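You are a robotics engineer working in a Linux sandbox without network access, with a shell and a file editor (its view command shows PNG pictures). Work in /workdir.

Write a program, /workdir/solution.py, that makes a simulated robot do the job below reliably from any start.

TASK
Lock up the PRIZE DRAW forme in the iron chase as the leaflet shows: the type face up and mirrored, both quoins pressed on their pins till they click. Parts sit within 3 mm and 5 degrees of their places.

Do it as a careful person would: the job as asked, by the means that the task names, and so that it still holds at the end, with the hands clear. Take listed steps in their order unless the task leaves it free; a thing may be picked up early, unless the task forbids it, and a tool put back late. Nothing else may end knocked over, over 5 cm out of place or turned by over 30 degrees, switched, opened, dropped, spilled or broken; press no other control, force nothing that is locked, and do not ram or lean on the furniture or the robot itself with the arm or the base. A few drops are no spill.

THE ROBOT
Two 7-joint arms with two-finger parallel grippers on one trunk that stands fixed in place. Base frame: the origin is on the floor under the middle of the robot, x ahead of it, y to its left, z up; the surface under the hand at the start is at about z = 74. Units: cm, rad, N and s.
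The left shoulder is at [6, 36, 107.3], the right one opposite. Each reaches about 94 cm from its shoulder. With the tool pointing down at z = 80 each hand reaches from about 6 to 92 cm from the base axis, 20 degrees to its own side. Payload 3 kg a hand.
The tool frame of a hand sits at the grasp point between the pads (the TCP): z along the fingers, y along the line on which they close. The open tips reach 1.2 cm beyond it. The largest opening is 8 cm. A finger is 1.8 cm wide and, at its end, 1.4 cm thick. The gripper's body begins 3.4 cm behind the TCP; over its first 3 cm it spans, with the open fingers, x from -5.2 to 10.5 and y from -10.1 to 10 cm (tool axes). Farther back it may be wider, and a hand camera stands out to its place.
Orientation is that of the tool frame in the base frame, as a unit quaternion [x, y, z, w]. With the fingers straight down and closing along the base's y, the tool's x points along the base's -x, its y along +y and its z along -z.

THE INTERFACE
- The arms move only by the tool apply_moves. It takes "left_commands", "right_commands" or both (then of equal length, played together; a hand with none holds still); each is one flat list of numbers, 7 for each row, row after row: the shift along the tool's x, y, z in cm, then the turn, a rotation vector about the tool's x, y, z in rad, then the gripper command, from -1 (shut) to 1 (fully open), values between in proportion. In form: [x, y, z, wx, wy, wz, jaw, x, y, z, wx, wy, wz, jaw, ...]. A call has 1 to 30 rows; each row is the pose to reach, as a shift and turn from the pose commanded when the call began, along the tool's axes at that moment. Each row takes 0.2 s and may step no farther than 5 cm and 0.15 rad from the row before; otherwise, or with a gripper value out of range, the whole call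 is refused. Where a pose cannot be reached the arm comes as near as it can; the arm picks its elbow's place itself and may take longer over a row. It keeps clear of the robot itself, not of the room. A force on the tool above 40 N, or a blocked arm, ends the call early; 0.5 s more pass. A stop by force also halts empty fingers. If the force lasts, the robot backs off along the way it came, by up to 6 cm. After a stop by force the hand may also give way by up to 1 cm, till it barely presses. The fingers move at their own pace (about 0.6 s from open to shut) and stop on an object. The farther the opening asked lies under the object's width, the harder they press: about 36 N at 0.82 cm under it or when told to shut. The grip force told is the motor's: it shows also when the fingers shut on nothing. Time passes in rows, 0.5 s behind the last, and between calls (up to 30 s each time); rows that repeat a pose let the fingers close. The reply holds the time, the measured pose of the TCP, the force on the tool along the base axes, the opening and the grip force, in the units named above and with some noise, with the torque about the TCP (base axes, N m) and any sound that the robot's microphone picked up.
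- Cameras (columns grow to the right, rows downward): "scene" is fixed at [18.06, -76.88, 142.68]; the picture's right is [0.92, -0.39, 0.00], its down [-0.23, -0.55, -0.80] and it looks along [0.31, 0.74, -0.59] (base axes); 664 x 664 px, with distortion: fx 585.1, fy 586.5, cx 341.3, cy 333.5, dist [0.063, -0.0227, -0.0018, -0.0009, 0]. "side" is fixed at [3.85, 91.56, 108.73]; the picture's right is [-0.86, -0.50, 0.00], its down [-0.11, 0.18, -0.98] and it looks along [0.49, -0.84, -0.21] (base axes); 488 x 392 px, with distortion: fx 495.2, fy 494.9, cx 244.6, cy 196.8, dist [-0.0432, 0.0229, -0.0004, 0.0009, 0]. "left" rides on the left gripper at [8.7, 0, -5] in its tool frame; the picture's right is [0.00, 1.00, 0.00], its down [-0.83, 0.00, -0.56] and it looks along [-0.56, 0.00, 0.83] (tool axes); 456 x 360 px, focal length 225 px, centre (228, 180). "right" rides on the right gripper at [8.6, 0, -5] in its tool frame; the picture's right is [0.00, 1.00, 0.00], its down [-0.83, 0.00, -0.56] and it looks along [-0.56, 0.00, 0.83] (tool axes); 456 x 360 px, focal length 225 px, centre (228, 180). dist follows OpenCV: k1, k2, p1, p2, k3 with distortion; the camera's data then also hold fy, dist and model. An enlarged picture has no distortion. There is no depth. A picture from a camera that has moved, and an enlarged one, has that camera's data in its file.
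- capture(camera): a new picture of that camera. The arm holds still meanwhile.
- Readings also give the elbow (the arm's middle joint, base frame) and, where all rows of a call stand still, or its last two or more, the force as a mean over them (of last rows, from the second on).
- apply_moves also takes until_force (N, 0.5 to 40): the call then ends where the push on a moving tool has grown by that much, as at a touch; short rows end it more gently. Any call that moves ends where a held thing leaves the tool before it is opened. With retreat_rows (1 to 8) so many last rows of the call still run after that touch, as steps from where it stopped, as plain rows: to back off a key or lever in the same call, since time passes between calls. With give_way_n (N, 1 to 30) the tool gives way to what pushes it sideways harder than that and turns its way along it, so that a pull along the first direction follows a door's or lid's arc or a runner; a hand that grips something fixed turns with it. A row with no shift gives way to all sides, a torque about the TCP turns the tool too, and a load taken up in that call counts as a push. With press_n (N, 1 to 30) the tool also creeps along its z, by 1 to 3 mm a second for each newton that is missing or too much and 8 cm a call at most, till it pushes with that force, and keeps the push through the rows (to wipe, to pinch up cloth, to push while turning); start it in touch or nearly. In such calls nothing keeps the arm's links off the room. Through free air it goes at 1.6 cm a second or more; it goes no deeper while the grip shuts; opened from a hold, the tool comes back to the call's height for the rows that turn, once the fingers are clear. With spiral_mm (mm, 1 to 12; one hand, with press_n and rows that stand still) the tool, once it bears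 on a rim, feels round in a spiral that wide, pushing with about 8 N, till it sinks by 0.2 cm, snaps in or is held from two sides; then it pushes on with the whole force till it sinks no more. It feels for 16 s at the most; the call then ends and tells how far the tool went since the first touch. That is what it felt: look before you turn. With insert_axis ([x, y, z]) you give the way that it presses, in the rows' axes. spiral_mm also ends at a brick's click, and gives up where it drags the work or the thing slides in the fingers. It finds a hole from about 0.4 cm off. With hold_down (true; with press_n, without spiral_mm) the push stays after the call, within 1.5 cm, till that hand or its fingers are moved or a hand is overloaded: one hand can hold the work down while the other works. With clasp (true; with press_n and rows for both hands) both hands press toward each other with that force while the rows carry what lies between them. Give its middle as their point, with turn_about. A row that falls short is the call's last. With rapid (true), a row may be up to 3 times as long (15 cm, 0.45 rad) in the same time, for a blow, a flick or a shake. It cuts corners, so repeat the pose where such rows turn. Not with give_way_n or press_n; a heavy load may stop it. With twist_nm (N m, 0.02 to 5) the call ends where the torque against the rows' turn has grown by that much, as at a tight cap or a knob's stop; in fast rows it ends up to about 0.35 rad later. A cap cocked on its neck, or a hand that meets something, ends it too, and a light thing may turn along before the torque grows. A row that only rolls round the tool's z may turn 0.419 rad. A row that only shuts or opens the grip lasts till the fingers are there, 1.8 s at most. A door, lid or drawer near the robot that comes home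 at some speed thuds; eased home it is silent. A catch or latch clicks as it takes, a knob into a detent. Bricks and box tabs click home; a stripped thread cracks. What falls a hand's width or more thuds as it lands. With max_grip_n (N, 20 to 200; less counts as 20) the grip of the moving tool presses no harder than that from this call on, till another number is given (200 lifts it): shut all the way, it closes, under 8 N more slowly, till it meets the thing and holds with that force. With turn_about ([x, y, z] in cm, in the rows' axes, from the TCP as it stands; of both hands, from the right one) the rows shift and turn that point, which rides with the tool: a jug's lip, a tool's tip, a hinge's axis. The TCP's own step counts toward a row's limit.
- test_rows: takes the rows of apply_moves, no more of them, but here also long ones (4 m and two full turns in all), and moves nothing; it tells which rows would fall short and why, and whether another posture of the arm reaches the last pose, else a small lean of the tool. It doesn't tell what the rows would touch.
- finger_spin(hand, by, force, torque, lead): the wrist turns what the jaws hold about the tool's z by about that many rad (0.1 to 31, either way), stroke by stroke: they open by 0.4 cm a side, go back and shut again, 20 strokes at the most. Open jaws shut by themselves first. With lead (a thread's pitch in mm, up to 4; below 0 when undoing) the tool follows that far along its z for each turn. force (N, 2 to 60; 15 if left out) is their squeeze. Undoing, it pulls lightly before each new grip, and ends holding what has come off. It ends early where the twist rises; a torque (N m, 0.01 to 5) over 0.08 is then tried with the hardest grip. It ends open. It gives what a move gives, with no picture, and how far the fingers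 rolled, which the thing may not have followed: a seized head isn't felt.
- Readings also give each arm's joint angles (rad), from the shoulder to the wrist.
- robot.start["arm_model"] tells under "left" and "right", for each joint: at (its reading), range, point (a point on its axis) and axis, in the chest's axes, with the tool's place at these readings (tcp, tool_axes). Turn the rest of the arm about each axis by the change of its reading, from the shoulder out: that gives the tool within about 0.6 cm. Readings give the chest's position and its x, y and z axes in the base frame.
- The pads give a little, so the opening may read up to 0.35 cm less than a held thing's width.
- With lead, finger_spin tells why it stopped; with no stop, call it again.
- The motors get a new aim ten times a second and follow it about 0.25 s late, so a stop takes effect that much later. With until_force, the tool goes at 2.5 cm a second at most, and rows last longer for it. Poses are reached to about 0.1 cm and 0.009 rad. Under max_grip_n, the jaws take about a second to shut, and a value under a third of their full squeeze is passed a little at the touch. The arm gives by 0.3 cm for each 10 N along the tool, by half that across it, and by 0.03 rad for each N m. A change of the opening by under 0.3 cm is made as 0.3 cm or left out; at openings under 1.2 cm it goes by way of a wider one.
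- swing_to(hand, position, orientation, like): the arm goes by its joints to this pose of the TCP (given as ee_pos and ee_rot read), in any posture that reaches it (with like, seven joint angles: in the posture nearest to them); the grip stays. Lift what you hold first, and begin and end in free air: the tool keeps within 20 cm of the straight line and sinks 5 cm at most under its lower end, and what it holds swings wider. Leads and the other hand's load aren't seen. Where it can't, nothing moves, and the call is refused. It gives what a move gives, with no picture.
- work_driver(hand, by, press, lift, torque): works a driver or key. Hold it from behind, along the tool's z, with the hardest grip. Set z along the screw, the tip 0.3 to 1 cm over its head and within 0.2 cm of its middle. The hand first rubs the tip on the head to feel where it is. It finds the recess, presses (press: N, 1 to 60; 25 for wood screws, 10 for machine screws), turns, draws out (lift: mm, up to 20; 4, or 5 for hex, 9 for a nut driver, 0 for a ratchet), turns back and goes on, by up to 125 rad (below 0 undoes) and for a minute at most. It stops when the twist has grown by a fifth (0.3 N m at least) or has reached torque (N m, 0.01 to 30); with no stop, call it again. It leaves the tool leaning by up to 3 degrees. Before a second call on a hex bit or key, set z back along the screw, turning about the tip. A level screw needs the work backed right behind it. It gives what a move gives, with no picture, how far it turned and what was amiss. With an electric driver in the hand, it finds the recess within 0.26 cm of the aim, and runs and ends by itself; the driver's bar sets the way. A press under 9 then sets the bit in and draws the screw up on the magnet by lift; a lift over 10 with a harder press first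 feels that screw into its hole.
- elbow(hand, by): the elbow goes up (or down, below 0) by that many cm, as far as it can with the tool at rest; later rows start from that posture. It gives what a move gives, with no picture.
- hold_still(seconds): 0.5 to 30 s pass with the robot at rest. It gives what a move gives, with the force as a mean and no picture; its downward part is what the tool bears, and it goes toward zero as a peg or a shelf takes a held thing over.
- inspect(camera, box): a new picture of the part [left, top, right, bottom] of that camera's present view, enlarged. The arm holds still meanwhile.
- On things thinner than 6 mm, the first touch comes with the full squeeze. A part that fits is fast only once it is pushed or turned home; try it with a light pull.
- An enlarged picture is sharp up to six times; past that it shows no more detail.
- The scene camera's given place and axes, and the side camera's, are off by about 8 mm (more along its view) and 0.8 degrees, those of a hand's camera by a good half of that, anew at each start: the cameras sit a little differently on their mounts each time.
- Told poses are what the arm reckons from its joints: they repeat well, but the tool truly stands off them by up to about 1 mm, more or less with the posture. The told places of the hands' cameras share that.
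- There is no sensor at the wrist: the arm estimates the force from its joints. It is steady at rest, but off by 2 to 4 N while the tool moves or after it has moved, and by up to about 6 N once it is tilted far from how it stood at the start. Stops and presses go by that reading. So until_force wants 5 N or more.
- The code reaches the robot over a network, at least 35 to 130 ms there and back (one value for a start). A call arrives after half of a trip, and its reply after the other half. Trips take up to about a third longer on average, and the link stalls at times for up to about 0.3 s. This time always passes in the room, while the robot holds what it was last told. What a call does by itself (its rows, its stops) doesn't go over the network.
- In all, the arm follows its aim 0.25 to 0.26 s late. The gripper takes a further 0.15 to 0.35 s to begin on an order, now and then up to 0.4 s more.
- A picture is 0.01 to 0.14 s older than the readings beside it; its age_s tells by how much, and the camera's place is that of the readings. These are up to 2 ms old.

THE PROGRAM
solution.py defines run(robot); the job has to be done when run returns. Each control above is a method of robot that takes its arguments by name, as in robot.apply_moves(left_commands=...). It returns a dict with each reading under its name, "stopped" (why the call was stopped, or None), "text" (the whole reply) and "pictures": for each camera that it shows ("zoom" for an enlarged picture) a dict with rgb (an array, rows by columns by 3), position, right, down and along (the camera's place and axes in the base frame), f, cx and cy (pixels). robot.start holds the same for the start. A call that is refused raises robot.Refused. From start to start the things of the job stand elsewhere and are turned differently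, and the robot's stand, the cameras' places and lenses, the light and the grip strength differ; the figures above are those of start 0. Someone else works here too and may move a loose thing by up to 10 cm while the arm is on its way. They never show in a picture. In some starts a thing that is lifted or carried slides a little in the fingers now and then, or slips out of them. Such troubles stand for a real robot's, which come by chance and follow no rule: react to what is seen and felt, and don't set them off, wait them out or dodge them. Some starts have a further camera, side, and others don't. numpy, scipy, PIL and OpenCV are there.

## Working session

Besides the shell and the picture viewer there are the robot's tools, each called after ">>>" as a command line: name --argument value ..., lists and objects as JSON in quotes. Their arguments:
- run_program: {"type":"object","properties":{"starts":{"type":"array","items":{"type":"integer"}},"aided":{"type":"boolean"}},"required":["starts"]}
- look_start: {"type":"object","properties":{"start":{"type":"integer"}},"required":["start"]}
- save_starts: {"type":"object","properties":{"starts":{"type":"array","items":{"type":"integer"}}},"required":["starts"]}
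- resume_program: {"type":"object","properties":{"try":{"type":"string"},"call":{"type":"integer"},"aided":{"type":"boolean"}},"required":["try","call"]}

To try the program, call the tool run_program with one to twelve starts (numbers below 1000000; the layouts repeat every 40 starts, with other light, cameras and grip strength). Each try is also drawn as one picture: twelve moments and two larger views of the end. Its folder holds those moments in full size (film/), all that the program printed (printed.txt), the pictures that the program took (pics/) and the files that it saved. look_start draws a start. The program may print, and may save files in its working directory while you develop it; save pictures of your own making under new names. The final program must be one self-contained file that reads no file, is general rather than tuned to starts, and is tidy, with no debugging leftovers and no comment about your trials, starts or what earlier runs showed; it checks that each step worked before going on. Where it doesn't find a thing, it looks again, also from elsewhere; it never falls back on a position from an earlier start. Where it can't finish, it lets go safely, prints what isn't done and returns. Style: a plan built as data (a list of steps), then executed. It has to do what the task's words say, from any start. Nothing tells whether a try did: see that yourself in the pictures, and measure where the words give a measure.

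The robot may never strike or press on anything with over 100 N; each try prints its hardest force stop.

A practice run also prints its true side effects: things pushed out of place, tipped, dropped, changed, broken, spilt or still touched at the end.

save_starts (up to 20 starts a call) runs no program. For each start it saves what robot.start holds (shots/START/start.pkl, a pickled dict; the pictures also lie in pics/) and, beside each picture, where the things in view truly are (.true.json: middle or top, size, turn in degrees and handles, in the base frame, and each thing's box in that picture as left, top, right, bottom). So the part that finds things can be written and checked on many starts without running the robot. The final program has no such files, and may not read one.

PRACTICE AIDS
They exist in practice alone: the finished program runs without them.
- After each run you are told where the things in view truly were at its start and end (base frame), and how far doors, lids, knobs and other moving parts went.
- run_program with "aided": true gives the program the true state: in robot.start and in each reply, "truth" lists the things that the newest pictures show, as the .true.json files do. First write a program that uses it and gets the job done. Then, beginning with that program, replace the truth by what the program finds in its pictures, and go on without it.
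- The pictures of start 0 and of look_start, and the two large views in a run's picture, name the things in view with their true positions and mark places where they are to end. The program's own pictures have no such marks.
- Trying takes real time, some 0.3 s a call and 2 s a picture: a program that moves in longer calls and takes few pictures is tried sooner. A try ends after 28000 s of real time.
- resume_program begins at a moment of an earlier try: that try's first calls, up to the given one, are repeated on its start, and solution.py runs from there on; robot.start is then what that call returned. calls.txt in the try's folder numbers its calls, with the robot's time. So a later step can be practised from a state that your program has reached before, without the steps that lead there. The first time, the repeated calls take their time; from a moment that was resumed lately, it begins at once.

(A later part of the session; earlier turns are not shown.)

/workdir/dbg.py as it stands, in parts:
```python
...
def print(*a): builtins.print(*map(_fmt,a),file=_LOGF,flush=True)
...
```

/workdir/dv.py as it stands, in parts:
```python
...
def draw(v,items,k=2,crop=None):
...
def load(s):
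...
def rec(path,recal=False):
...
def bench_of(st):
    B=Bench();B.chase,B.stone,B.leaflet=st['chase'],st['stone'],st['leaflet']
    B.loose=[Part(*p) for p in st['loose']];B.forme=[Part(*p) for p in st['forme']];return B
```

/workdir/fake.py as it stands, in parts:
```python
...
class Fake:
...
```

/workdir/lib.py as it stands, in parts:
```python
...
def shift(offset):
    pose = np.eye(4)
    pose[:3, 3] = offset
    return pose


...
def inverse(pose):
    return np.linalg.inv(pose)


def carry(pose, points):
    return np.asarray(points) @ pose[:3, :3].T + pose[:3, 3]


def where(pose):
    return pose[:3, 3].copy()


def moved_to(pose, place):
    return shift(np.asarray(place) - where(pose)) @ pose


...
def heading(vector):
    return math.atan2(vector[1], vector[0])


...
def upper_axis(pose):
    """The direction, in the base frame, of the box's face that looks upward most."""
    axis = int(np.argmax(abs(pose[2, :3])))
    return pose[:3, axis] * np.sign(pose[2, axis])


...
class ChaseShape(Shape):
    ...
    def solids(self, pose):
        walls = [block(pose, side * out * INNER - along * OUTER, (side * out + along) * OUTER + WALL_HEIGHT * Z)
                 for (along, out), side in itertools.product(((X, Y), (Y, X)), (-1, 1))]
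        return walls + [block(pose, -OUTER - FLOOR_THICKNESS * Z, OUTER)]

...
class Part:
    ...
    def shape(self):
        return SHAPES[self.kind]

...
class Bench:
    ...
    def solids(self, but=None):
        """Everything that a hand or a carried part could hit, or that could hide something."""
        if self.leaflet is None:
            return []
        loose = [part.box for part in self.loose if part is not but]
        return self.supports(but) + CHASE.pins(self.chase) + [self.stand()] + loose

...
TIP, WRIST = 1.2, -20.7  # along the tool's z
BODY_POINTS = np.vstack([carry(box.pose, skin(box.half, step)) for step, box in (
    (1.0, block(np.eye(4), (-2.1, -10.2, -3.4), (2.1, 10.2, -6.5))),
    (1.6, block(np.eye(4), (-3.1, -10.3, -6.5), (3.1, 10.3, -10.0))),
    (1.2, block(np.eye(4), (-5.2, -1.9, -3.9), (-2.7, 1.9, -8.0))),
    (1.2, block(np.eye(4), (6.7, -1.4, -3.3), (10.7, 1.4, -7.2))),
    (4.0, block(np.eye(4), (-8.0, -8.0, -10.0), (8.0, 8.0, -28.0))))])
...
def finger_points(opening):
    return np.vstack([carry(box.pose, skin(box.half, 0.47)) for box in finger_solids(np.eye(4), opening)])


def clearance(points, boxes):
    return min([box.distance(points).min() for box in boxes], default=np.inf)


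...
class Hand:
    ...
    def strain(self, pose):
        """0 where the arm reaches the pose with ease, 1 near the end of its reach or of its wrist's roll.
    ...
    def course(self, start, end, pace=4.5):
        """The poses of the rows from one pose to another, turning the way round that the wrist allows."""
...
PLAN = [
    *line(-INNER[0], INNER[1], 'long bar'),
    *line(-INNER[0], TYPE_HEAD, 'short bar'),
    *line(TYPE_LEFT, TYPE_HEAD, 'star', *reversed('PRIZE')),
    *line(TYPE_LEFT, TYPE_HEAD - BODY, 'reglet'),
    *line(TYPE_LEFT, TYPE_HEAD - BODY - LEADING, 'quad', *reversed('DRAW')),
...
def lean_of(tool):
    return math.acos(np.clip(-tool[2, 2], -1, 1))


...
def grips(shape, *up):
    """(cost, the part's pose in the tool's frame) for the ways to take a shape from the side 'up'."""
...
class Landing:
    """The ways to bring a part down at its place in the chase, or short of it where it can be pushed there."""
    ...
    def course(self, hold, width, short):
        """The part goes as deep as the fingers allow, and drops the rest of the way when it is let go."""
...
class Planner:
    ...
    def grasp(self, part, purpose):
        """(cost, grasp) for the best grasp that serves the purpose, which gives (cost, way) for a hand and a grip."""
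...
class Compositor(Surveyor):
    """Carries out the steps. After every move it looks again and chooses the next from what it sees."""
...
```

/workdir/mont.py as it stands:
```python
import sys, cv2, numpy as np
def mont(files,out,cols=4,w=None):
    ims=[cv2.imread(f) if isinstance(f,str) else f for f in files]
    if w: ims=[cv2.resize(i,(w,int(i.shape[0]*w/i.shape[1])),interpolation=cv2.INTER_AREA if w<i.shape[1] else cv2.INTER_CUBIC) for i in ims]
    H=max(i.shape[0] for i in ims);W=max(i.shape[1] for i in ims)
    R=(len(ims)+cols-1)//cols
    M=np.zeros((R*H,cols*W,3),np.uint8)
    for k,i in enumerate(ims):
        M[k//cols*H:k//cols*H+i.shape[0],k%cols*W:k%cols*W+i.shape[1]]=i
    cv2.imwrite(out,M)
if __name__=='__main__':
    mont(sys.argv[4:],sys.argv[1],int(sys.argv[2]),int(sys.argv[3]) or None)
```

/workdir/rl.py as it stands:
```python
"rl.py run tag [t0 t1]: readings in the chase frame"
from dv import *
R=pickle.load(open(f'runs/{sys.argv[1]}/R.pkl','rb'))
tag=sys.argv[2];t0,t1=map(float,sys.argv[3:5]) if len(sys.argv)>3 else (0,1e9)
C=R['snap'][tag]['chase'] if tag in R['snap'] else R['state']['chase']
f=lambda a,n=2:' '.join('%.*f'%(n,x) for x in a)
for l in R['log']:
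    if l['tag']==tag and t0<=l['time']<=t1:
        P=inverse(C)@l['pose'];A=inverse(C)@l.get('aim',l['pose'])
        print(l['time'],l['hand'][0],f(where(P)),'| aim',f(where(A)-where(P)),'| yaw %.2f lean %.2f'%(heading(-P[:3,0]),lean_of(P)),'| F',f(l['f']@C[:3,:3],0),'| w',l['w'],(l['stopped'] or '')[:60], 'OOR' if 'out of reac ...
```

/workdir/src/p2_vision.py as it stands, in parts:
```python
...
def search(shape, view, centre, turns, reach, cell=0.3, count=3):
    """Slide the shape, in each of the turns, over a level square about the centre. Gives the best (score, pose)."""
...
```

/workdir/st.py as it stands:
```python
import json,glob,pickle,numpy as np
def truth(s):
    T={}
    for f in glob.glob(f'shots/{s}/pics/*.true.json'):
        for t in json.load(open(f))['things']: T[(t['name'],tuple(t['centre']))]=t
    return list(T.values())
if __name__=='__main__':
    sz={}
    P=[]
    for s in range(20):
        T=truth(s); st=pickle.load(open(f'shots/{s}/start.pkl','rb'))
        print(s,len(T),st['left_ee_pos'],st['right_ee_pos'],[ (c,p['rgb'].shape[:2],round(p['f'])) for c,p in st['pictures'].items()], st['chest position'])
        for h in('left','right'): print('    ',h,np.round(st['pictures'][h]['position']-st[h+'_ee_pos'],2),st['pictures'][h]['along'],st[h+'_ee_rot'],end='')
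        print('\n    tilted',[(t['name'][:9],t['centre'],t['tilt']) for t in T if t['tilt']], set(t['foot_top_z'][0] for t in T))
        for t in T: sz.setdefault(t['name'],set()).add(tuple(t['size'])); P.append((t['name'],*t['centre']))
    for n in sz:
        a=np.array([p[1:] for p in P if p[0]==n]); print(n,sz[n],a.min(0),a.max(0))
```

```bash
cd /workdir && cat > t2.py <<'E'
from dv import *
from fake import Fake
s=12
V,B,R=rec(f'016_start{s}');S=Compositor(Fake(s));S.bench=S.planner.bench=B;P=S.planner
print('stone',where(B.stone),heading(B.stone[:3,0]),'leaf',where(B.leaflet),heading(B.leaflet[:3,0]),[(p.kind,where(p.pose).round(1)) for p in B.loose],[h.shoulder for h in S.hands])
p=[p for p in B.loose if p.kind=='short bar'][0];p.pose=moved_to(p.pose,[86.6,-32.7,75.08]);h=S.hands[0]
for c,g in grips(p.shape,*np.rint(upper_axis(p.pose)@p.pose[:3,:3])):
    t=p.pose@inverse(g)
    if h.strain(t)<1.1 and abs(carry(t,TIP*Z)[2]-75.2)<.1: print(where(t).round(1),t[:3,0].round(1),'%.2f'%h.strain(t),'%.2f %.2f'%(clearance(carry(t,finger_points(2.7)),B.solids()),clearance(carry(t,BODY_POINTS),B.solids())))
vs=[v for v in V if v.tag=='14']
mont([draw(v,[(p.shape,p.pose)],1) for v in vs[:4]]+['runs/016_start12/film/'+sorted(os.listdir('runs/016_start12/film'))[-3]],'o.png',5,w=380)
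E
python t2.py; grep -h -A3 "^[0-9]* long bar" runs/01[56]*/log.txt | grep rival | tr '\n' ' ';grep -h -A4 "^[0-9]* long bar" runs/01[56]*/log.txt | grep width | tr '\n' ' '; python rl.py 016_start12 14 1520 1560
```

```text
stone [66.285  3.974 75.232] -1.56544801676947 leaf [86.437  2.014 74.032] -1.538258698368928 [('long bar', array([ 68.4, -15.5,  76. ])), ('long quoin', array([79.3, -7.1, 76.3])), ('short quoin', array([ 70.5, -33.6,  76.3])), ('short bar', array([ 87.8, -28. ,  75.1]))] [array([  6.044, -35.988, 107.31 ]), array([  6.016,  36.012, 107.31 ])]
   rival 0.889    rival 0.802    rival 0.881    rival 0.915    rival 0.866    rival 0.889    rival 0.848    rival 0.818    rival 0.838    rival 0.81    rival 0.773    rival 0.822    rival 0.813    rival 0.818    rival 0.878    rival 0.825    rival 0.812    rival 0.863    rival 0.932    width -0.07    width -0.06    width -0.04    width -0.04    width -0.06    width -0.04    width -0.07    width -0.07    width -0.07    width -0.07    width -0.07    width -0.07    width -0.07    width -0.06    width -0.06    width -0.06    width -0.05    width -0.04 1521.2 r 30.42 17.72 13.46 | aim -0.18 0.07 0.25 | yaw -1.95 lean 0.35 | F -0 -0 1 | w 7.94   
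1524.3 r -6.63 -5.72 13.53 | aim -0.21 0.10 0.23 | yaw -1.56 lean 0.45 | F 1 -1 1 | w 7.94   
1526.2 r 5.16 -5.33 13.58 | aim -0.20 0.13 0.18 | yaw -1.96 lean 0.45 | F 1 -1 1 | w 7.94   
1531.9 r 31.81 22.35 4.59 | aim 0.05 0.10 0.35 | yaw -1.67 lean 0.35 | F -0 -1 0 | w 0.0   
1535.5 r 31.83 22.51 1.97 | aim 0.03 -0.06 -0.00 | yaw -1.66 lean 0.35 | F 0 0 2 | w 0.0 stopped in row 12 (right hand): the force on the tool change  
1537.1 r 31.83 22.54 1.96 | aim 0.03 -0.06 -0.00 | yaw -1.66 lean 0.35 | F 0 -1 7 | w 0.0   
1538.6 r 31.78 21.62 1.93 | aim 0.03 -0.06 -0.00 | yaw -1.66 lean 0.35 | F -0 -0 6 | w 0.0   
1540.8 r 31.97 21.55 4.55 | aim -0.16 0.00 0.38 | yaw -1.67 lean 0.35 | F -0 0 0 | w 0.0   
1542.3 r 30.58 17.39 13.27 | aim -0.30 0.07 0.44 | yaw -1.96 lean 0.35 | F -1 -1 1 | w 7.98   
1543.6 r 30.57 17.41 13.26 | aim -0.29 0.05 0.45 | yaw -1.96 lean 0.35 | F -1 -0 1 | w 7.98   
1545.0 r 29.95 15.68 22.01 | aim -0.24 0.12 0.35 | yaw -1.95 lean 0.45 | F -1 -1 -0 | w 7.98   
1550.1 r 30.89 16.91 17.57 | aim 0.00 0.00 0.00 | yaw 2.85 lean 0.34 | F -0 -1 2 | w 7.98   
1553.0 r 31.85 17.88 13.53 | aim -0.24 0.05 0.40 | yaw 1.50 lean 0.25 | F -1 -0 2 | w 7.98   
1555.7 r 35.71 19.59 13.49 | aim -0.14 -0.01 0.44 | yaw 2.45 lean 0.25 | F -0 -1 3 | w 7.98   
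```

View /workdir/o.png

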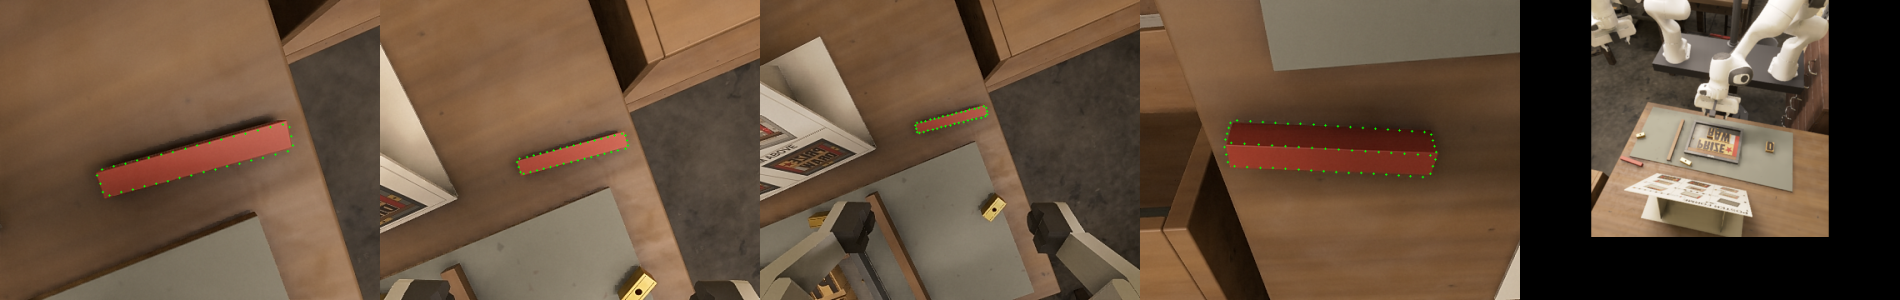

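```bash
cd /workdir && cat > oor.py <<'E'
from dv import *
from fake import Fake
for f in sorted(glob.glob(f'runs/{sys.argv[1]}*/R.pkl')):
    R=pickle.load(open(f,'rb'));H={h.name:h for h in Compositor(Fake(int(re.search(r'start(\d+)',f).group(1))%20)).hands}
    for a,l in zip(R['log'],R['log'][1:]):
        if 'out of reach' in l['text'] or (l['stopped'] and 'as was asked' not in l['stopped'] and 'left the tool' not in l['stopped']):
            h=H[l['hand']];g=l.get('goal',l['pose'])
            print(f[5:-6],l['tag'],l['time'],l['hand'],'from',a['q'].round(1),'q',l['q'].round(2),'at',where(l['pose']).round(),'goal',where(g).round(),g[:3,2].round(1),'strain %.1f'%h.strain(g),[x[:230] for x in l['text'].split('\n') if 'out of reach' in x or 'stopped' in x])
E
python oor.py 016; cat > t2.py <<'E'
from dv import *
from fake import Fake
s=15
V,B,R=rec(f'015_start{s}');S=Compositor(Fake(s));B=S.bench=S.planner.bench=bench_of(R['snap']['0'])
st=PLAN[0];p=[p for p in B.loose if p.kind==st.kind][0]
L=Landing(S.planner,p,st);print(L.shorts)
g=S.planner.grasp(p,L)[1];h=g.hand;print(h.name,where(inverse(g.grip)),where(g.tool))
for d in ([0,0,0],[-.12,-.02,-.01]):
    G=shift(d)@g.grip
    for tw in p.shape.twins:
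        hold=tw@inverse(G);t=B.chase@shift(st.place)@hold
        if lean_of(t)<1: print(where(hold),h.strain(t),[bool(L.course(hold,1.69,s)) for s in L.shorts])
E
python t2.py
```

```text
016_start1 stock 117.0 left from [-1.2  0.5  1.1  2.2 -0.6  1.  -2.9] q [-0.46  0.25  0.31  2.25 -0.17  0.91 -3.25] at [54. 44. 88.] goal [54. 44. 88.] [-0.2  0.  -1. ] strain 0.7 ['left hand out of reach, approached as far as the arm can: row 1']
016_start1 5 371.1 right from [ 0.3 -0.6 -0.5  2.6 -0.3  1.1 -0.8] q [ 0.02 -0.55 -0.32  2.58 -0.18  1.09 -0.97] at [ 42. -48. 107.] goal [ 42. -48. 107.] [-0. -0. -1.] strain 0.0 ['right hand out of reach, approached as far as the arm can: row 1']
016_start1 5 394.7 right from [ 0.1  0.7  0.6  1.9 -0.6  0.7 -0.5] q [ 0.33  0.6   0.35  1.96 -0.29  0.62 -0.7 ] at [54.  3. 83.] goal [54.  3. 83.] [-0.  0. -1.] strain 0.0 ['right hand out of reach, approached as far as the arm can: row 1']
016_start1 11 644.4 right from [ 1.1  1.1  0.3  1.2 -0.8  0.7 -3.1] q [ 1.18  1.04  0.09  1.19 -0.57  0.66 -3.14] at [34. 40. 82.] goal [34. 40. 82.] [ 0.3  0.2 -0.9] strain 0.7 ['right hand out of reach, approached as far as the arm can: row 1']
016_start1 13 819.4 left from [ 0.   0.6  0.7  2.1 -0.6  0.6 -2. ] q [ 0.33  0.51  0.39  2.14 -0.36  0.56 -2.14] at [48. -2. 82.] goal [48. -2. 82.] [-0. -0. -1.] strain 0.0 ['left hand out of reach, approached as far as the arm can: row 1']
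016_start1 14 865.4 right from [ 0.2 -0.6 -0.4  2.6 -0.3  1.1 -0.9] q [-0.05 -0.55 -0.25  2.58 -0.14  1.09 -1.  ] at [ 42. -48. 107.] goal [ 42. -48. 107.] [ 0.  0. -1.] strain 0.0 ['right hand out of reach, approached as far as the arm can: row 1']
016_start1 17 1050.0 left from [ 0.4  0.9  0.4  2.  -1.  -0.5 -3. ] q [ 0.62  0.85  0.15  1.95 -1.13 -0.57 -2.81] at [ 39. -19.  81.] goal [ 39. -19.  81.] [ 0.  -0.8 -0.7] strain 0.0 ['left hand out of reach, approached as far as the arm can: row 1']
016_start11 stock 121.2 left from [-0.8  0.7  0.7  1.8 -0.3  1.1 -2.6] q [-0.5   0.58  0.33  1.78 -0.11  1.05 -2.73] at [66. 47. 87.] goal [66. 47. 87.] [-0.2 -0.1 -1. ] strain 0.0 ['left hand out of reach, approached as far as the arm can: row 1']
016_start11 stock 171.8 right from [-0.4 -0.5  0.1  2.6  0.   1.1 -1.2] q [ 0.1  -0.56 -0.39  2.58 -0.23  1.11 -0.93] at [ 42. -48. 107.] goal [ 42. -48. 107.] [-0. -0. -1.] strain 0.0 ['right hand out of reach, approached as far as the arm can: row 1']
016_start11 2 315.9 left from [-0.3  0.5  0.8  2.2 -0.7  0.6 -2.2] q [-0.06  0.44  0.49  2.26 -0.43  0.51 -2.37] at [54. 12. 83.] goal [54. 12. 83.] [ 0. -0. -1.] strain 0.0 ['left hand out of reach, approached as far as the arm can: row 1']
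016_start11 3 350.1 right from [ 0.1  0.8  0.7  1.8 -0.7  0.8 -0.4] q [ 0.5   0.67  0.26  1.79 -0.23  0.7  -0.68] at [54.  9. 83.] goal [54.  9. 83.] [ 0.  0. -1.] strain 0.0 ['right hand out of reach, approached as far as the arm can: row 1']
016_start11 5 422.9 left from [ 0.   1.6  1.2  1.4 -1.1  0.5 -3.6] q [ 0.02  1.53  1.14  1.37 -1.07  0.43 -3.63] at [ 57. -25.  82.] goal [ 57. -25.  82.] [ 0.  -0.7 -0.7] strain 0.4 ['left hand out of reach, approached as far as the arm can: row 1']
016_start11 5 431.1 left from [ 0.2  1.   0.9  1.5 -1.   0.8 -2.5] q [ 0.71  0.72  0.2   1.58 -0.31  0.53 -2.85] at [ 55. -23.  91.] goal [ 55. -23.  91.] [ 0.2 -0.2 -0.9] strain 0.0 ['left hand out of reach, approached as far as the arm can: row 1']
016_start11 7 527.6 left from [ 0.6  0.9 -0.7  1.5  0.6  1.3  1. ] q [ 0.22  0.77 -0.16  1.56  0.16  1.18  1.18] at [68. 30. 82.] goal [68. 30. 82.] [-0.3 -0.  -0.9] strain 0.0 ['left hand out of reach, approached as far as the arm can: row 1']
016_start11 8 556.6 right from [-0.1 -0.5 -0.2  2.6 -0.1  1.1 -1. ] q [ 0.01 -0.55 -0.3   2.58 -0.18  1.09 -0.97] at [ 42. -48. 107.] goal [ 42. -48. 107.] [ 0.  0. -1.] strain 0.0 ['right hand out of reach, approached as far as the arm can: row 1']
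016_start11 14 883.9 right from [ 0.7 -0.9 -0.9  2.5 -0.6  1.3 -0.6] q [-0.23 -0.52 -0.08  2.58 -0.04  1.08 -1.09] at [ 42. -48. 107.] goal [ 42. -48. 107.] [-0.  0. -1.] strain 0.0 ['right hand out of reach, approached as far as the arm can: row 1']
016_start11 15 939.2 left from [-0.3 -0.5 -0.1  2.6 -0.   1.1 -1.1] q [-0.17 -0.53 -0.14  2.58 -0.08  1.08 -1.06] at [ 42.  48. 107.] goal [ 42.  48. 107.] [ 0.  0. -1.] strain 0.0 ['left hand out of reach, approached as far as the arm can: row 1']
016_start12 stock 19.4 left from [-0.2  0.6  0.8  1.9 -0.7  0.8 -2.6] q [-0.02  0.52  0.55  1.9  -0.44  0.69 -2.74] at [64.  5. 92.] goal [64.  5. 92.] [ 0.1 -0.1 -1. ] strain 0.0 ['left hand out of reach, approached as far as the arm can: row 1']
016_start12 stock 121.1 right from [ 0.8  0.6 -0.8  2.1  0.5  0.5  0.2] q [ 0.6   0.48 -0.52  2.1   0.22  0.42  0.41] at [ 68. -33.  88.] goal [ 68. -33.  88.] [ 0.2 -0.1 -1. ] strain 0.0 ['right hand out of reach, approached as far as the arm can: row 1']
016_start12 stock 132.7 left from [ 0.5  0.7 -0.6  1.8  0.5  0.6  0.1] q [ 0.18  0.61 -0.28  1.8   0.12  0.52  0.32] at [76. 42. 89.] goal [76. 42. 89.] [ 0.2  0.1 -1. ] strain 0.0 ['left hand out of reach, approached as far as the arm can: row 1']
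016_start12 stock 183.8 left from [-1.2  0.6  1.3  2.4 -0.7  1.  -2.8] q [-0.91  0.29  0.94  2.39 -0.35  0.87 -3.02] at [51. 35. 87.] goal [51. 35. 87.] [-0.2  0.  -1. ] strain 0.5 ['left hand out of reach, approached as far as the arm can: row 1']
016_start12 stock 189.5 left from [-0.2  0.8  0.6  1.5 -0.2  0.9 -1.4] q [ 0.14  0.7   0.08  1.5   0.25  0.95 -1.68] at [75. 18. 90.] goal [75. 18. 90.] [-0.  -0.2 -1. ] strain 0.0 ['left hand out of reach, approached as far as the arm can: row 1']
016_start12 stock 200.9 left from [ 0.9  0.8 -0.7  1.5  0.3  0.9  1.3] q [ 0.48  0.7  -0.12  1.52 -0.22  0.92  1.61] at [74. 12. 90.] goal [74. 12. 90.] [ 0.1  0.2 -1. ] strain 0.3 ['left hand out of reach, approached as far as the arm can: row 1']
016_start12 stock 227.5 left from [ 0.8  0.7 -0.6  1.6  0.7  0.8 -1.2] q [ 0.45  0.65 -0.13  1.64  0.38  0.71 -1.03] at [73. 10. 90.] goal [73. 10. 90.] [ 0.1 -0.2 -1. ] strain 0.0 ['left hand out of reach, approached as far as the arm can: row 1']
016_start12 stock 233.0 left from [ 1.   0.8 -0.6  1.6  0.3  0.8  0.7] q [ 0.74  0.7  -0.34  1.6   0.02  0.73  0.92] at [72.  6. 90.] goal [72.  6. 90.] [ 0.2  0.1 -1. ] strain 0.0 ['left hand out of reach, approached as far as the arm can: row 1']
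016_start12 0 304.1 right from [-0.3 -0.5 -0.   2.6 -0.   1.1 -1.1] q [-0.08 -0.53 -0.23  2.58 -0.13  1.09 -1.01] at [ 42. -48. 107.] goal [ 42. -48. 107.] [-0. -0. -1.] strain 0.0 ['right hand out of reach, approached as far as the arm can: row 1']
016_start12 5 625.6 left from [ 1.   1.1 -0.7  0.9  0.4  1.2  1.3] q [ 0.8   1.03 -0.3   0.94  0.01  1.15  1.41] at [72. -8. 90.] goal [72. -8. 90.] [ 0.2  0.2 -1. ] strain 1.0 ['left hand out of reach, approached as far as the arm can: row 1']
016_start12 5 653.3 left from [ 0.3  0.8 -0.6  1.4  0.8  1.  -1.7] q [ 0.11  0.76 -0.31  1.46  0.56  0.94 -1.56] at [79. 42. 89.] goal [79. 42. 89.] [ 0.1 -0.2 -1. ] strain 0.0 ['left hand out of reach, approached as far as the arm can: row 1']
016_start12 5 658.8 left from [ 0.5  0.7 -0.6  1.7  0.6  0.6 -0.2] q [ 0.28  0.65 -0.35  1.72  0.31  0.57 -0.09] at [78. 39. 89.] goal [78. 39. 89.] [ 0.2  0.  -1. ] strain 0.0 ['left hand out of reach, approached as far as the arm can: row 1']
016_start12 5 734.5 right from [ 0.8  0.9 -0.5  1.3  0.4  0.8  0.4] q [ 0.56  0.81 -0.14  1.36 -0.06  0.77  0.66] at [77. -3. 90.] goal [77. -3. 90.] [ 0.2 -0.  -1. ] strain 0.3 ['right hand out of reach, approached as far as the arm can: row 1']
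016_start12 5 775.8 left from [-0.1  0.7  0.7  1.5 -1.   1.  -1.7] q [ 0.25  0.55  0.32  1.56 -0.69  0.87 -1.84] at [ 73.   4. 101.] goal [ 73.   4. 101.] [ 0.4  0.2 -0.9] strain 0.0 ['left hand out of reach, approached as far as the arm can: row 1']
016_start12 5 860.1 left from [-1.7 -0.7  2.1  2.6  2.   0.4 -1.4] q [-2.2  -0.43  2.48  2.52  2.22  0.12 -1.76] at [47. 35. 80.] goal [47. 35. 80.] [ 0.4  0.  -0.9] strain 0.3 ['left hand out of reach, approached as far as the arm can: row 1']
016_start12 5 866.7 left from [-1.8 -0.9  2.1  2.2  2.1  0.4 -2.9] q [-1.75 -1.72  1.79  1.9   2.32  0.77 -3.64] at [75. 26. 83.] goal [78. 25. 82.] [ 0.7 -0.  -0.7] strain 0.0 ['left hand out of reach, approached as far as the arm can: row 11 (row 11: joint 2, 7 at its end (1 is at the shoulder); short by 0.4 cm and 0.052 rad)']
016_start12 5 869.7 left from [-1.7 -1.7  1.8  1.9  2.3  0.8 -3.6] q [-1.75 -1.72  1.79  1.9   2.32  0.77 -3.64] at [75. 26. 83.] goal [75. 26. 83.] [ 0.7  0.  -0.7] strain 0.0 ['left hand out of reach, approached as far as the arm can: row 1']
016_start12 5 885.1 left from [-1.7 -1.2  1.   2.5  0.9  1.6 -1.9] q [-0.52 -0.53  0.18  2.58  0.11  1.09 -1.22] at [ 42.  48. 107.] goal [ 42.  48. 107.] [-0. -0. -1.] strain 0.0 ['left hand out of reach, approached as far as the arm can: row 1']
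016_start12 5 899.0 left from [ 0.7  1.  -0.7  1.9 -0.4 -0.5 -2.2] q [ 0.35  0.88 -0.15  1.89  0.25 -0.48 -3.11] at [78. 25. 82.] goal [78. 25. 82.] [ 0.8  0.  -0.6] strain 0.0 ['left hand out of reach, approached as far as the arm can: row 1']
016_start12 5 927.1 left from [ 0.9  0.9 -0.5  1.5  0.5  0.9 -1.4] q [ 0.5   0.81 -0.03  1.49  0.04  0.85 -1.11] at [69.  3. 83.] goal [69.  3. 83.] [-0. -0. -1.] strain 0.0 ['left hand out of reach, approached as far as the arm can: row 1']
016_start12 9 1166.9 left from [-0.2  0.7  0.6  1.9 -0.7  0.7 -0.8] q [ 0.29  0.59  0.09  1.95 -0.09  0.6  -1.13] at [63. 13. 81.] goal [63. 13. 81.] [ 0.  0. -1.] strain 0.0 ['left hand out of reach, approached as far as the arm can: row 1']
016_start12 14 1426.3 right from [-0.2  1.1  0.3  1.2 -0.6  0.6 -2.6] q [-0.06  1.06  0.19  1.23 -0.41  0.55 -2.7 ] at [ 87. -30.  80.] goal [ 87. -30.  80.] [ 0.3 -0.  -0.9] strain 0.5 ['right hand out of reach, approached as far as the arm can: row 1']
016_start12 14 1519.8 right from [-0.1  1.1  0.3  1.2 -0.6  0.6 -2.6] q [ 0.02  1.06  0.12  1.22 -0.32  0.54 -2.72] at [ 87. -28.  80.] goal [ 87. -28.  80.] [ 0.3 -0.  -0.9] strain 0.5 ['right hand out of reach, approached as far as the arm can: row 1']
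016_start13 stock 19.7 left from [-0.2  0.6  0.8  1.9 -0.6  0.7 -2.6] q [ 0.05  0.48  0.48  1.91 -0.36  0.68 -2.78] at [64.  5. 92.] goal [64.  5. 92.] [ 0.1 -0.1 -1. ] strain 0.0 ['left hand out of reach, approached as far as the arm can: row 1']
016_start13 stock 30.4 right from [-0.  -0.5 -0.3  2.6 -0.2  1.1 -1. ] q [ 0.1  -0.56 -0.38  2.58 -0.22  1.1  -0.93] at [ 42. -48. 107.] goal [ 42. -48. 107.] [ 0.  0. -1.] strain 0.0 ['right hand out of reach, approached as far as the arm can: row 1']
016_start13 9 573.9 left from [-0.2  0.7  0.6  1.9 -0.6  0.7 -0.8] q [ 0.15  0.6   0.24  1.95 -0.22  0.62 -1.06] at [63. 13. 81.] goal [63. 13. 81.] [-0. -0. -1.] strain 0.0 ['left hand out of reach, approached as far as the arm can: row 1']
016_start13 12 718.7 left from [ 0.   0.8  0.6  1.8 -0.6  0.8 -0.7] q [ 0.21  0.7   0.38  1.78 -0.35  0.74 -0.8 ] at [62.  1. 83.] goal [62.  1. 83.] [-0. -0. -1.] strain 0.0 ['left hand out of reach, approached as far as the arm can: row 1']
016_start13 13 796.9 left from [ 0.1  0.8  0.6  1.8 -0.6  0.8 -2.2] q [ 0.27  0.7   0.38  1.79 -0.37  0.72 -2.29] at [59. -2. 82.] goal [59. -2. 82.] [-0.  0. -1.] strain 0.0 ['left hand out of reach, approached as far as the arm can: row 1']
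016_start13 14 830.5 right from [ 0.3  0.8 -0.6  1.3  0.9  1.4  1. ] q [-0.02  0.66 -0.24  1.37  0.61  1.29  1.13] at [ 77. -42.  98.] goal [ 77. -42.  98.] [-0.   0.4 -0.9] strain 0.2 ['right hand out of reach, approached as far as the arm can: row 1']
016_start13 14 868.8 right from [-0.1  0.7  0.6  1.9 -0.6  0.7 -2.2] q [ 0.27  0.59  0.26  1.95 -0.25  0.64 -2.44] at [59. -5. 82.] goal [59. -5. 82.] [-0. -0. -1.] strain 0.0 ['right hand out of reach, approached as far as the arm can: row 1']
016_start14 stock 21.2 left from [-0.7  0.6  1.1  2.2 -0.8  0.7 -2.6] q [-0.1   0.29  0.5   2.2  -0.26  0.55 -2.95] at [60. 13. 92.] goal [60. 13. 92.] [ 0.1 -0.1 -1. ] strain 0.1 ['left hand out of reach, approached as far as the arm can: row 1']
016_start14 9 687.8 left from [-0.3 -0.7  1.   2.8  0.6  0.7  0.5] q [ 0.3  -0.46  0.33  2.83 -0.11  0.6   1.01] at [38. 16. 98.] goal [38. 16. 98.] [ 0.2  0.1 -1. ] strain 0.3 ['left hand out of reach, approached as far as the arm can: row 1']
016_start14 9 751.3 left from [-0.5  1.1  1.3  1.8 -0.9  1.3 -1.8] q [ 0.08  0.52  0.49  1.86 -0.06  0.99 -2.26] at [57.  4. 90.] goal [57.  4. 90.] [-0.2 -0.1 -1. ] strain 0.0 ['left hand out of reach, approached as far as the arm can: row 1']
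016_start14 9 839.1 right from [-0.1 -0.5 -0.2  2.6 -0.1  1.1 -1. ] q [-0.26 -0.52 -0.06  2.58 -0.03  1.08 -1.09] at [ 42. -48. 107.] goal [ 42. -48. 107.] [ 0.  0. -1.] strain 0.0 ['right hand out of reach, approached as far as the arm can: row 1']
016_start14 9 937.0 left from [-0.2 -0.5  1.1  2.8  0.5  0.5  0.5] q [ 0.52 -0.27  0.26  2.8  -0.26  0.44  1.  ] at [36.  9. 94.] goal [36.  9. 94.] [ 0.2  0.  -1. ] strain 0.2 ['left hand out of reach, approached as far as the arm can: row 1']
016_start14 9 1000.5 left from [ 0.2  0.9  0.5  1.3 -0.9  0.8 -2.1] q [ 0.37  0.86  0.27  1.35 -0.59  0.72 -2.21] at [73. -5. 89.] goal [73. -5. 89.] [ 0.3  0.  -0.9] strain 0.2 ['left hand out of reach, approached as far as the arm can: row 1']
016_start14 9 1052.6 left from [-1.3 -0.7  2.1  2.6  2.   0.3 -1.1] q [-1.76 -0.44  2.5   2.5   2.27  0.04 -1.62] at [43. 18. 80.] goal [43. 18. 80.] [ 0.4 -0.1 -0.9] strain 0.4 ['left hand out of reach, approached as far as the arm can: row 1']
016_start14 9 1059.8 left from [-1.6 -0.5  2.3  2.4  1.8  0.5 -3.3] q [-1.04 -1.72  1.7   2.38  2.39  1.66 -3.64] at [47. -1. 83.] goal [49. -9. 81.] [-0.  -0.7 -0.7] strain 0.0 ['left hand out of reach, approached as far as the arm can: row 8 (row 8: joint 2, 7 at its end (1 is at the shoulder); short by 0.6 cm and 0.105 rad)']
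016_start14 9 1062.8 left from [-1.  -1.7  1.7  2.4  2.4  1.7 -3.6] q [-1.05 -1.72  1.7   2.38  2.39  1.65 -3.64] at [47. -1. 83.] goal [47. -1. 83.] [ 0.1 -0.6 -0.8] strain 2.5 ['left hand out of reach, approached as far as the arm can: row 1']
016_start14 9 1095.7 left from [-0.4  1.3  1.   2.1 -1.3  0.1 -3.4] q [-0.36  1.16  0.94  2.11 -0.99 -0.01 -3.63] at [49. -9. 83.] goal [49. -9. 83.] [-0.  -0.8 -0.7] strain 0.0 ['left hand out of reach, approached as far as the arm can: row 1']
016_start14 10 1205.0 left from [-0.3  0.6  0.7  2.1 -0.6  0.6 -2.3] q [ 0.02  0.48  0.35  2.17 -0.31  0.53 -2.54] at [58. 15. 82.] goal [58. 15. 82.] [ 0. -0. -1.] strain 0.0 ['left hand out of reach, approached as far as the arm can: row 1']
016_start14 12 1304.8 right from [ 0.7  1.   0.7  1.5 -1.6  1.2 -1. ] q [ 0.98  0.91  0.26  1.47 -1.27  0.94 -1.07] at [42. 29. 81.] goal [42. 29. 81.] [ 0.7 -0.  -0.7] strain 0.0 ['right hand out of reach, approached as far as the arm can: row 1']
016_start14 12 1319.8 right from [-0.3  0.4  0.8  2.4 -1.7  0.4  2. ] q [-0.15  0.38  0.62  2.42 -1.66  0.38  1.96] at [ 48. -10.  83.] goal [ 48. -10.  83.] [ 0.4  0.  -0.9] strain 0.0 ['right hand out of reach, approached as far as the arm can: row 1']
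016_start14 12 1335.1 right from [-0.4  0.6  1.   2.  -0.4  1.2  0.7] q [-0.12  0.44  0.62  1.98 -0.1   1.11  0.55] at [ 53. -10.  91.] goal [ 53. -10.  91.] [-0.3  0.  -0.9] strain 0.0 ['right hand out of reach, approached as far as the arm can: row 1']
016_start14 14 1492.6 right from [-0.   0.8  0.8  1.9 -1.   0.7 -1.7] q [ 0.41  0.63  0.31  1.95 -0.56  0.53 -2.  ] at [54.  5. 81.] goal [54.  5. 81.] [ 0.2 -0.  -1. ] strain 0.0 ['right hand out of reach, approached as far as the arm can: row 1']
016_start14 15 1550.4 left from [-0.4 -0.7  1.3  2.6  0.7  0.8  0.4] q [ 0.44 -0.28  0.36  2.66 -0.19  0.6   1.09] at [38.  6. 98.] goal [38.  6. 98.] [ 0.2  0.  -1. ] strain 0.0 ['left hand out of reach, approached as far as the arm can: row 1']
016_start14 15 1624.8 left from [-0.2 -0.5  1.   2.8  0.3  0.6  0.9] q [ 0.36 -0.35  0.34  2.81 -0.21  0.57  1.31] at [37. 14. 95.] goal [37. 14. 95.] [ 0.2  0.1 -1. ] strain 0.2 ['left hand out of reach, approached as far as the arm can: row 1']
016_start14 15 1834.4 left from [-0.3 -0.6  1.1  2.7  0.4  0.7  0.9] q [ 0.36 -0.31  0.37  2.68 -0.21  0.67  1.35] at [39. 10. 98.] goal [39. 10. 98.] [ 0.2  0.1 -1. ] strain 0.1 ['left hand out of reach, approached as far as the arm can: row 1']
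016_start14 15 1941.5 left from [-0.4 -0.7  1.3  2.7  0.8  0.7  0.4] q [ 0.12 -0.32  0.72  2.74 -0.    0.51  0.99] at [36.  8. 95.] goal [36.  8. 95.] [ 0.2  0.  -1. ] strain 0.0 ['left hand out of reach, approached as far as the arm can: row 1']
016_start14 15 1962.1 left from [-0.3 -0.6  1.1  2.8  0.5  0.6  0.8] q [ 0.31 -0.38  0.37  2.83 -0.19  0.57  1.29] at [37. 15. 95.] goal [37. 15. 95.] [ 0.2  0.1 -1. ] strain 0.3 ['left hand out of reach, approached as far as the arm can: row 1']
016_start14 15 2044.5 right from [ 0.3  1.   0.4  1.2 -0.7  0.8 -2.2] q [ 0.42  0.95  0.29  1.19 -0.6   0.8  -2.2 ] at [74.  9. 89.] goal [74.  9. 89.] [ 0.3  0.  -0.9] strain 0.6 ['right hand out of reach, approached as far as the arm can: row 1']
016_start14 15 2177.8 left from [-0.2 -0.5  1.   2.6  0.3  0.7  1. ] q [ 0.2  -0.31  0.56  2.66 -0.11  0.66  1.29] at [39.  9. 98.] goal [39.  9. 98.] [ 0.2  0.1 -1. ] strain 0.1 ['left hand out of reach, approached as far as the arm can: row 1']
016_start14 15 2202.3 left from [-0.3 -0.6  1.   2.7  0.5  0.7  0.8] q [ 0.12 -0.42  0.59  2.74  0.    0.65  1.14] at [39. 13. 98.] goal [39. 13. 98.] [ 0.2  0.1 -1. ] strain 0.0 ['left hand out of reach, approached as far as the arm can: row 1']
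016_start14 15 2271.3 left from [-0.4 -0.8  1.3  2.8  0.9  0.7  0.2] q [ 0.32 -0.38  0.41  2.86 -0.11  0.47  0.96] at [36. 13. 95.] goal [36. 13. 95.] [ 0.2  0.  -1. ] strain 0.4 ['left hand out of reach, approached as far as the arm can: row 1']
016_start14 15 2397.9 left from [-0.5  0.7  0.8  1.7 -0.4  0.8 -0.7] q [ 0.05  0.51  0.16  1.74  0.18  0.76 -1.05] at [74. 20. 95.] goal [74. 20. 95.] [ 0.1 -0.2 -1. ] strain 0.0 ['left hand out of reach, approached as far as the arm can: row 1']
016_start14 15 2533.4 left from [-0.3 -0.7  1.2  2.8  0.7  0.6  0.7] q [ 0.21 -0.4   0.48  2.88 -0.1   0.52  1.21] at [37. 16. 94.] goal [37. 16. 94.] [ 0.2  0.1 -1. ] strain 0.5 ['left hand out of reach, approached as far as the arm can: row 1']
016_start14 15 2588.3 left from [-0.3 -0.8  1.1  2.8  0.8  0.8  0.3] q [ 0.42 -0.44  0.26  2.82 -0.14  0.58  0.93] at [38. 14. 98.] goal [38. 14. 98.] [ 0.2  0.  -1. ] strain 0.3 ['left hand out of reach, approached as far as the arm can: row 1']
016_start14 15 2636.2 left from [-0.4 -0.6  1.3  2.7  0.5  0.6  0.9] q [ 0.41 -0.24  0.37  2.72 -0.29  0.58  1.48] at [37.  9. 94.] goal [37.  9. 94.] [ 0.2  0.1 -1. ] strain 0.4 ['left hand out of reach, approached as far as the arm can: row 1']
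016_start14 15 2837.6 left from [-0.2  0.9  0.6  1.1 -0.4  1.5 -2.9] q [-0.08  0.82  0.41  1.1  -0.26  1.52 -2.93] at [76. 24. 97.] goal [76. 24. 97.] [-0.2  0.  -1. ] strain 0.8 ['left hand out of reach, approached as far as the arm can: row 1']
016_start14 15 2851.3 left from [-0.3 -0.7  1.1  2.7  0.7  0.7  0.5] q [ 0.23 -0.42  0.49  2.78 -0.02  0.59  0.95] at [38. 12. 98.] goal [38. 12. 98.] [ 0.2  0.1 -1. ] strain 0.0 ['left hand out of reach, approached as far as the arm can: row 1']
016_start14 15 2892.1 left from [-0.2 -0.5  1.   2.8  0.4  0.6  0.7] q [ 0.17 -0.37  0.63  2.79 -0.    0.53  1.01] at [37. 10. 96.] goal [37. 10. 96.] [ 0.2  0.1 -1. ] strain 0.1 ['left hand out of reach, approached as far as the arm can: row 1']
016_start14 15 2914.3 left from [-0.1 -0.5  1.   2.8  0.4  0.5  0.7] q [ 0.27 -0.37  0.47  2.85 -0.1   0.48  1.04] at [36. 13. 94.] goal [36. 13. 94.] [ 0.2  0.1 -1. ] strain 0.4 ['left hand out of reach, approached as far as the arm can: row 1']
016_start14 15 3056.7 left from [ 0.1  0.8  0.5  1.5 -0.8  0.7 -2.1] q [ 0.47  0.75  0.06  1.53 -0.39  0.59 -2.35] at [73. -1. 89.] goal [73. -1. 89.] [ 0.3  0.  -0.9] strain 0.0 ['left hand out of reach, approached as far as the arm can: row 1']
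016_start14 15 3152.8 left from [-0.6 -1.   1.3  2.5  0.8  1.   0.9] q [ 0.13 -0.28  0.58  2.61 -0.15  0.76  1.59] at [40. 11. 98.] goal [40. 11. 98.] [ 0.2  0.2 -1. ] strain 1.0 ['left hand out of reach, approached as far as the arm can: row 1']
016_start14 15 3165.5 left from [-0.2  0.9  0.8  1.1 -0.6  1.6 -3.1] q [-0.19  0.91  0.76  1.11 -0.59  1.58 -3.12] at [75. 20. 97.] goal [75. 20. 97.] [-0.2  0.1 -1. ] strain 0.9 ['left hand out of reach, approached as far as the arm can: row 1']
016_start14 15 3170.7 left from [-0.5  0.7  0.7  1.5 -0.2  1.3 -2.2] q [-0.13  0.58  0.22  1.48  0.07  1.25 -2.32] at [73. 30. 97.] goal [73. 30. 97.] [-0.2 -0.2 -1. ] strain 0.0 ['left hand out of reach, approached as far as the arm can: row 1']
016_start14 15 3187.2 left from [-0.2 -0.5  1.   2.7  0.3  0.6  0.7] q [ 0.46 -0.31  0.31  2.7  -0.2   0.59  1.08] at [38.  8. 98.] goal [38.  8. 98.] [ 0.3  0.  -1. ] strain 0.0 ['left hand out of reach, approached as far as the arm can: row 1']
016_start14 15 3300.0 left from [-0.4  0.7  0.8  1.7 -0.4  0.8 -0.7] q [-0.04  0.54  0.31  1.72  0.05  0.74 -0.93] at [74. 17. 95.] goal [74. 17. 95.] [ 0.1 -0.2 -1. ] strain 0.0 ['left hand out of reach, approached as far as the arm can: row 1']
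016_start14 15 3347.8 left from [ 0.3  0.9  0.4  1.4 -0.7  0.7 -2.2] q [ 0.39  0.83  0.24  1.39 -0.58  0.7  -2.22] at [73. -5. 89.] goal [73. -5. 89.] [ 0.3  0.  -0.9] strain 0.2 ['left hand out of reach, approached as far as the arm can: row 1']
[array([0., 0., 0.]), array([ 0.  , -0.55,  0.  ]), array([ 0., -1.,  0.]), array([ 0. , -1.6,  0. ]), array([ 0. , -1.8,  0. ])]
left [-9.552  0.     0.785] [ 63.567 -10.611  76.59 ]
[-9.552  0.     0.785] 0.3679680711152632 [False, False, False, False, True]
[ 9.552 -0.     0.785] 1.7264188870944335 [False, False, False, False, True]
[-9.672  0.02   0.775] 0.3668839839984628 [False, False, False, False, True]
[ 9.672 -0.02   0.775] 1.7312213817321762 [False, False, False, False, True]
```

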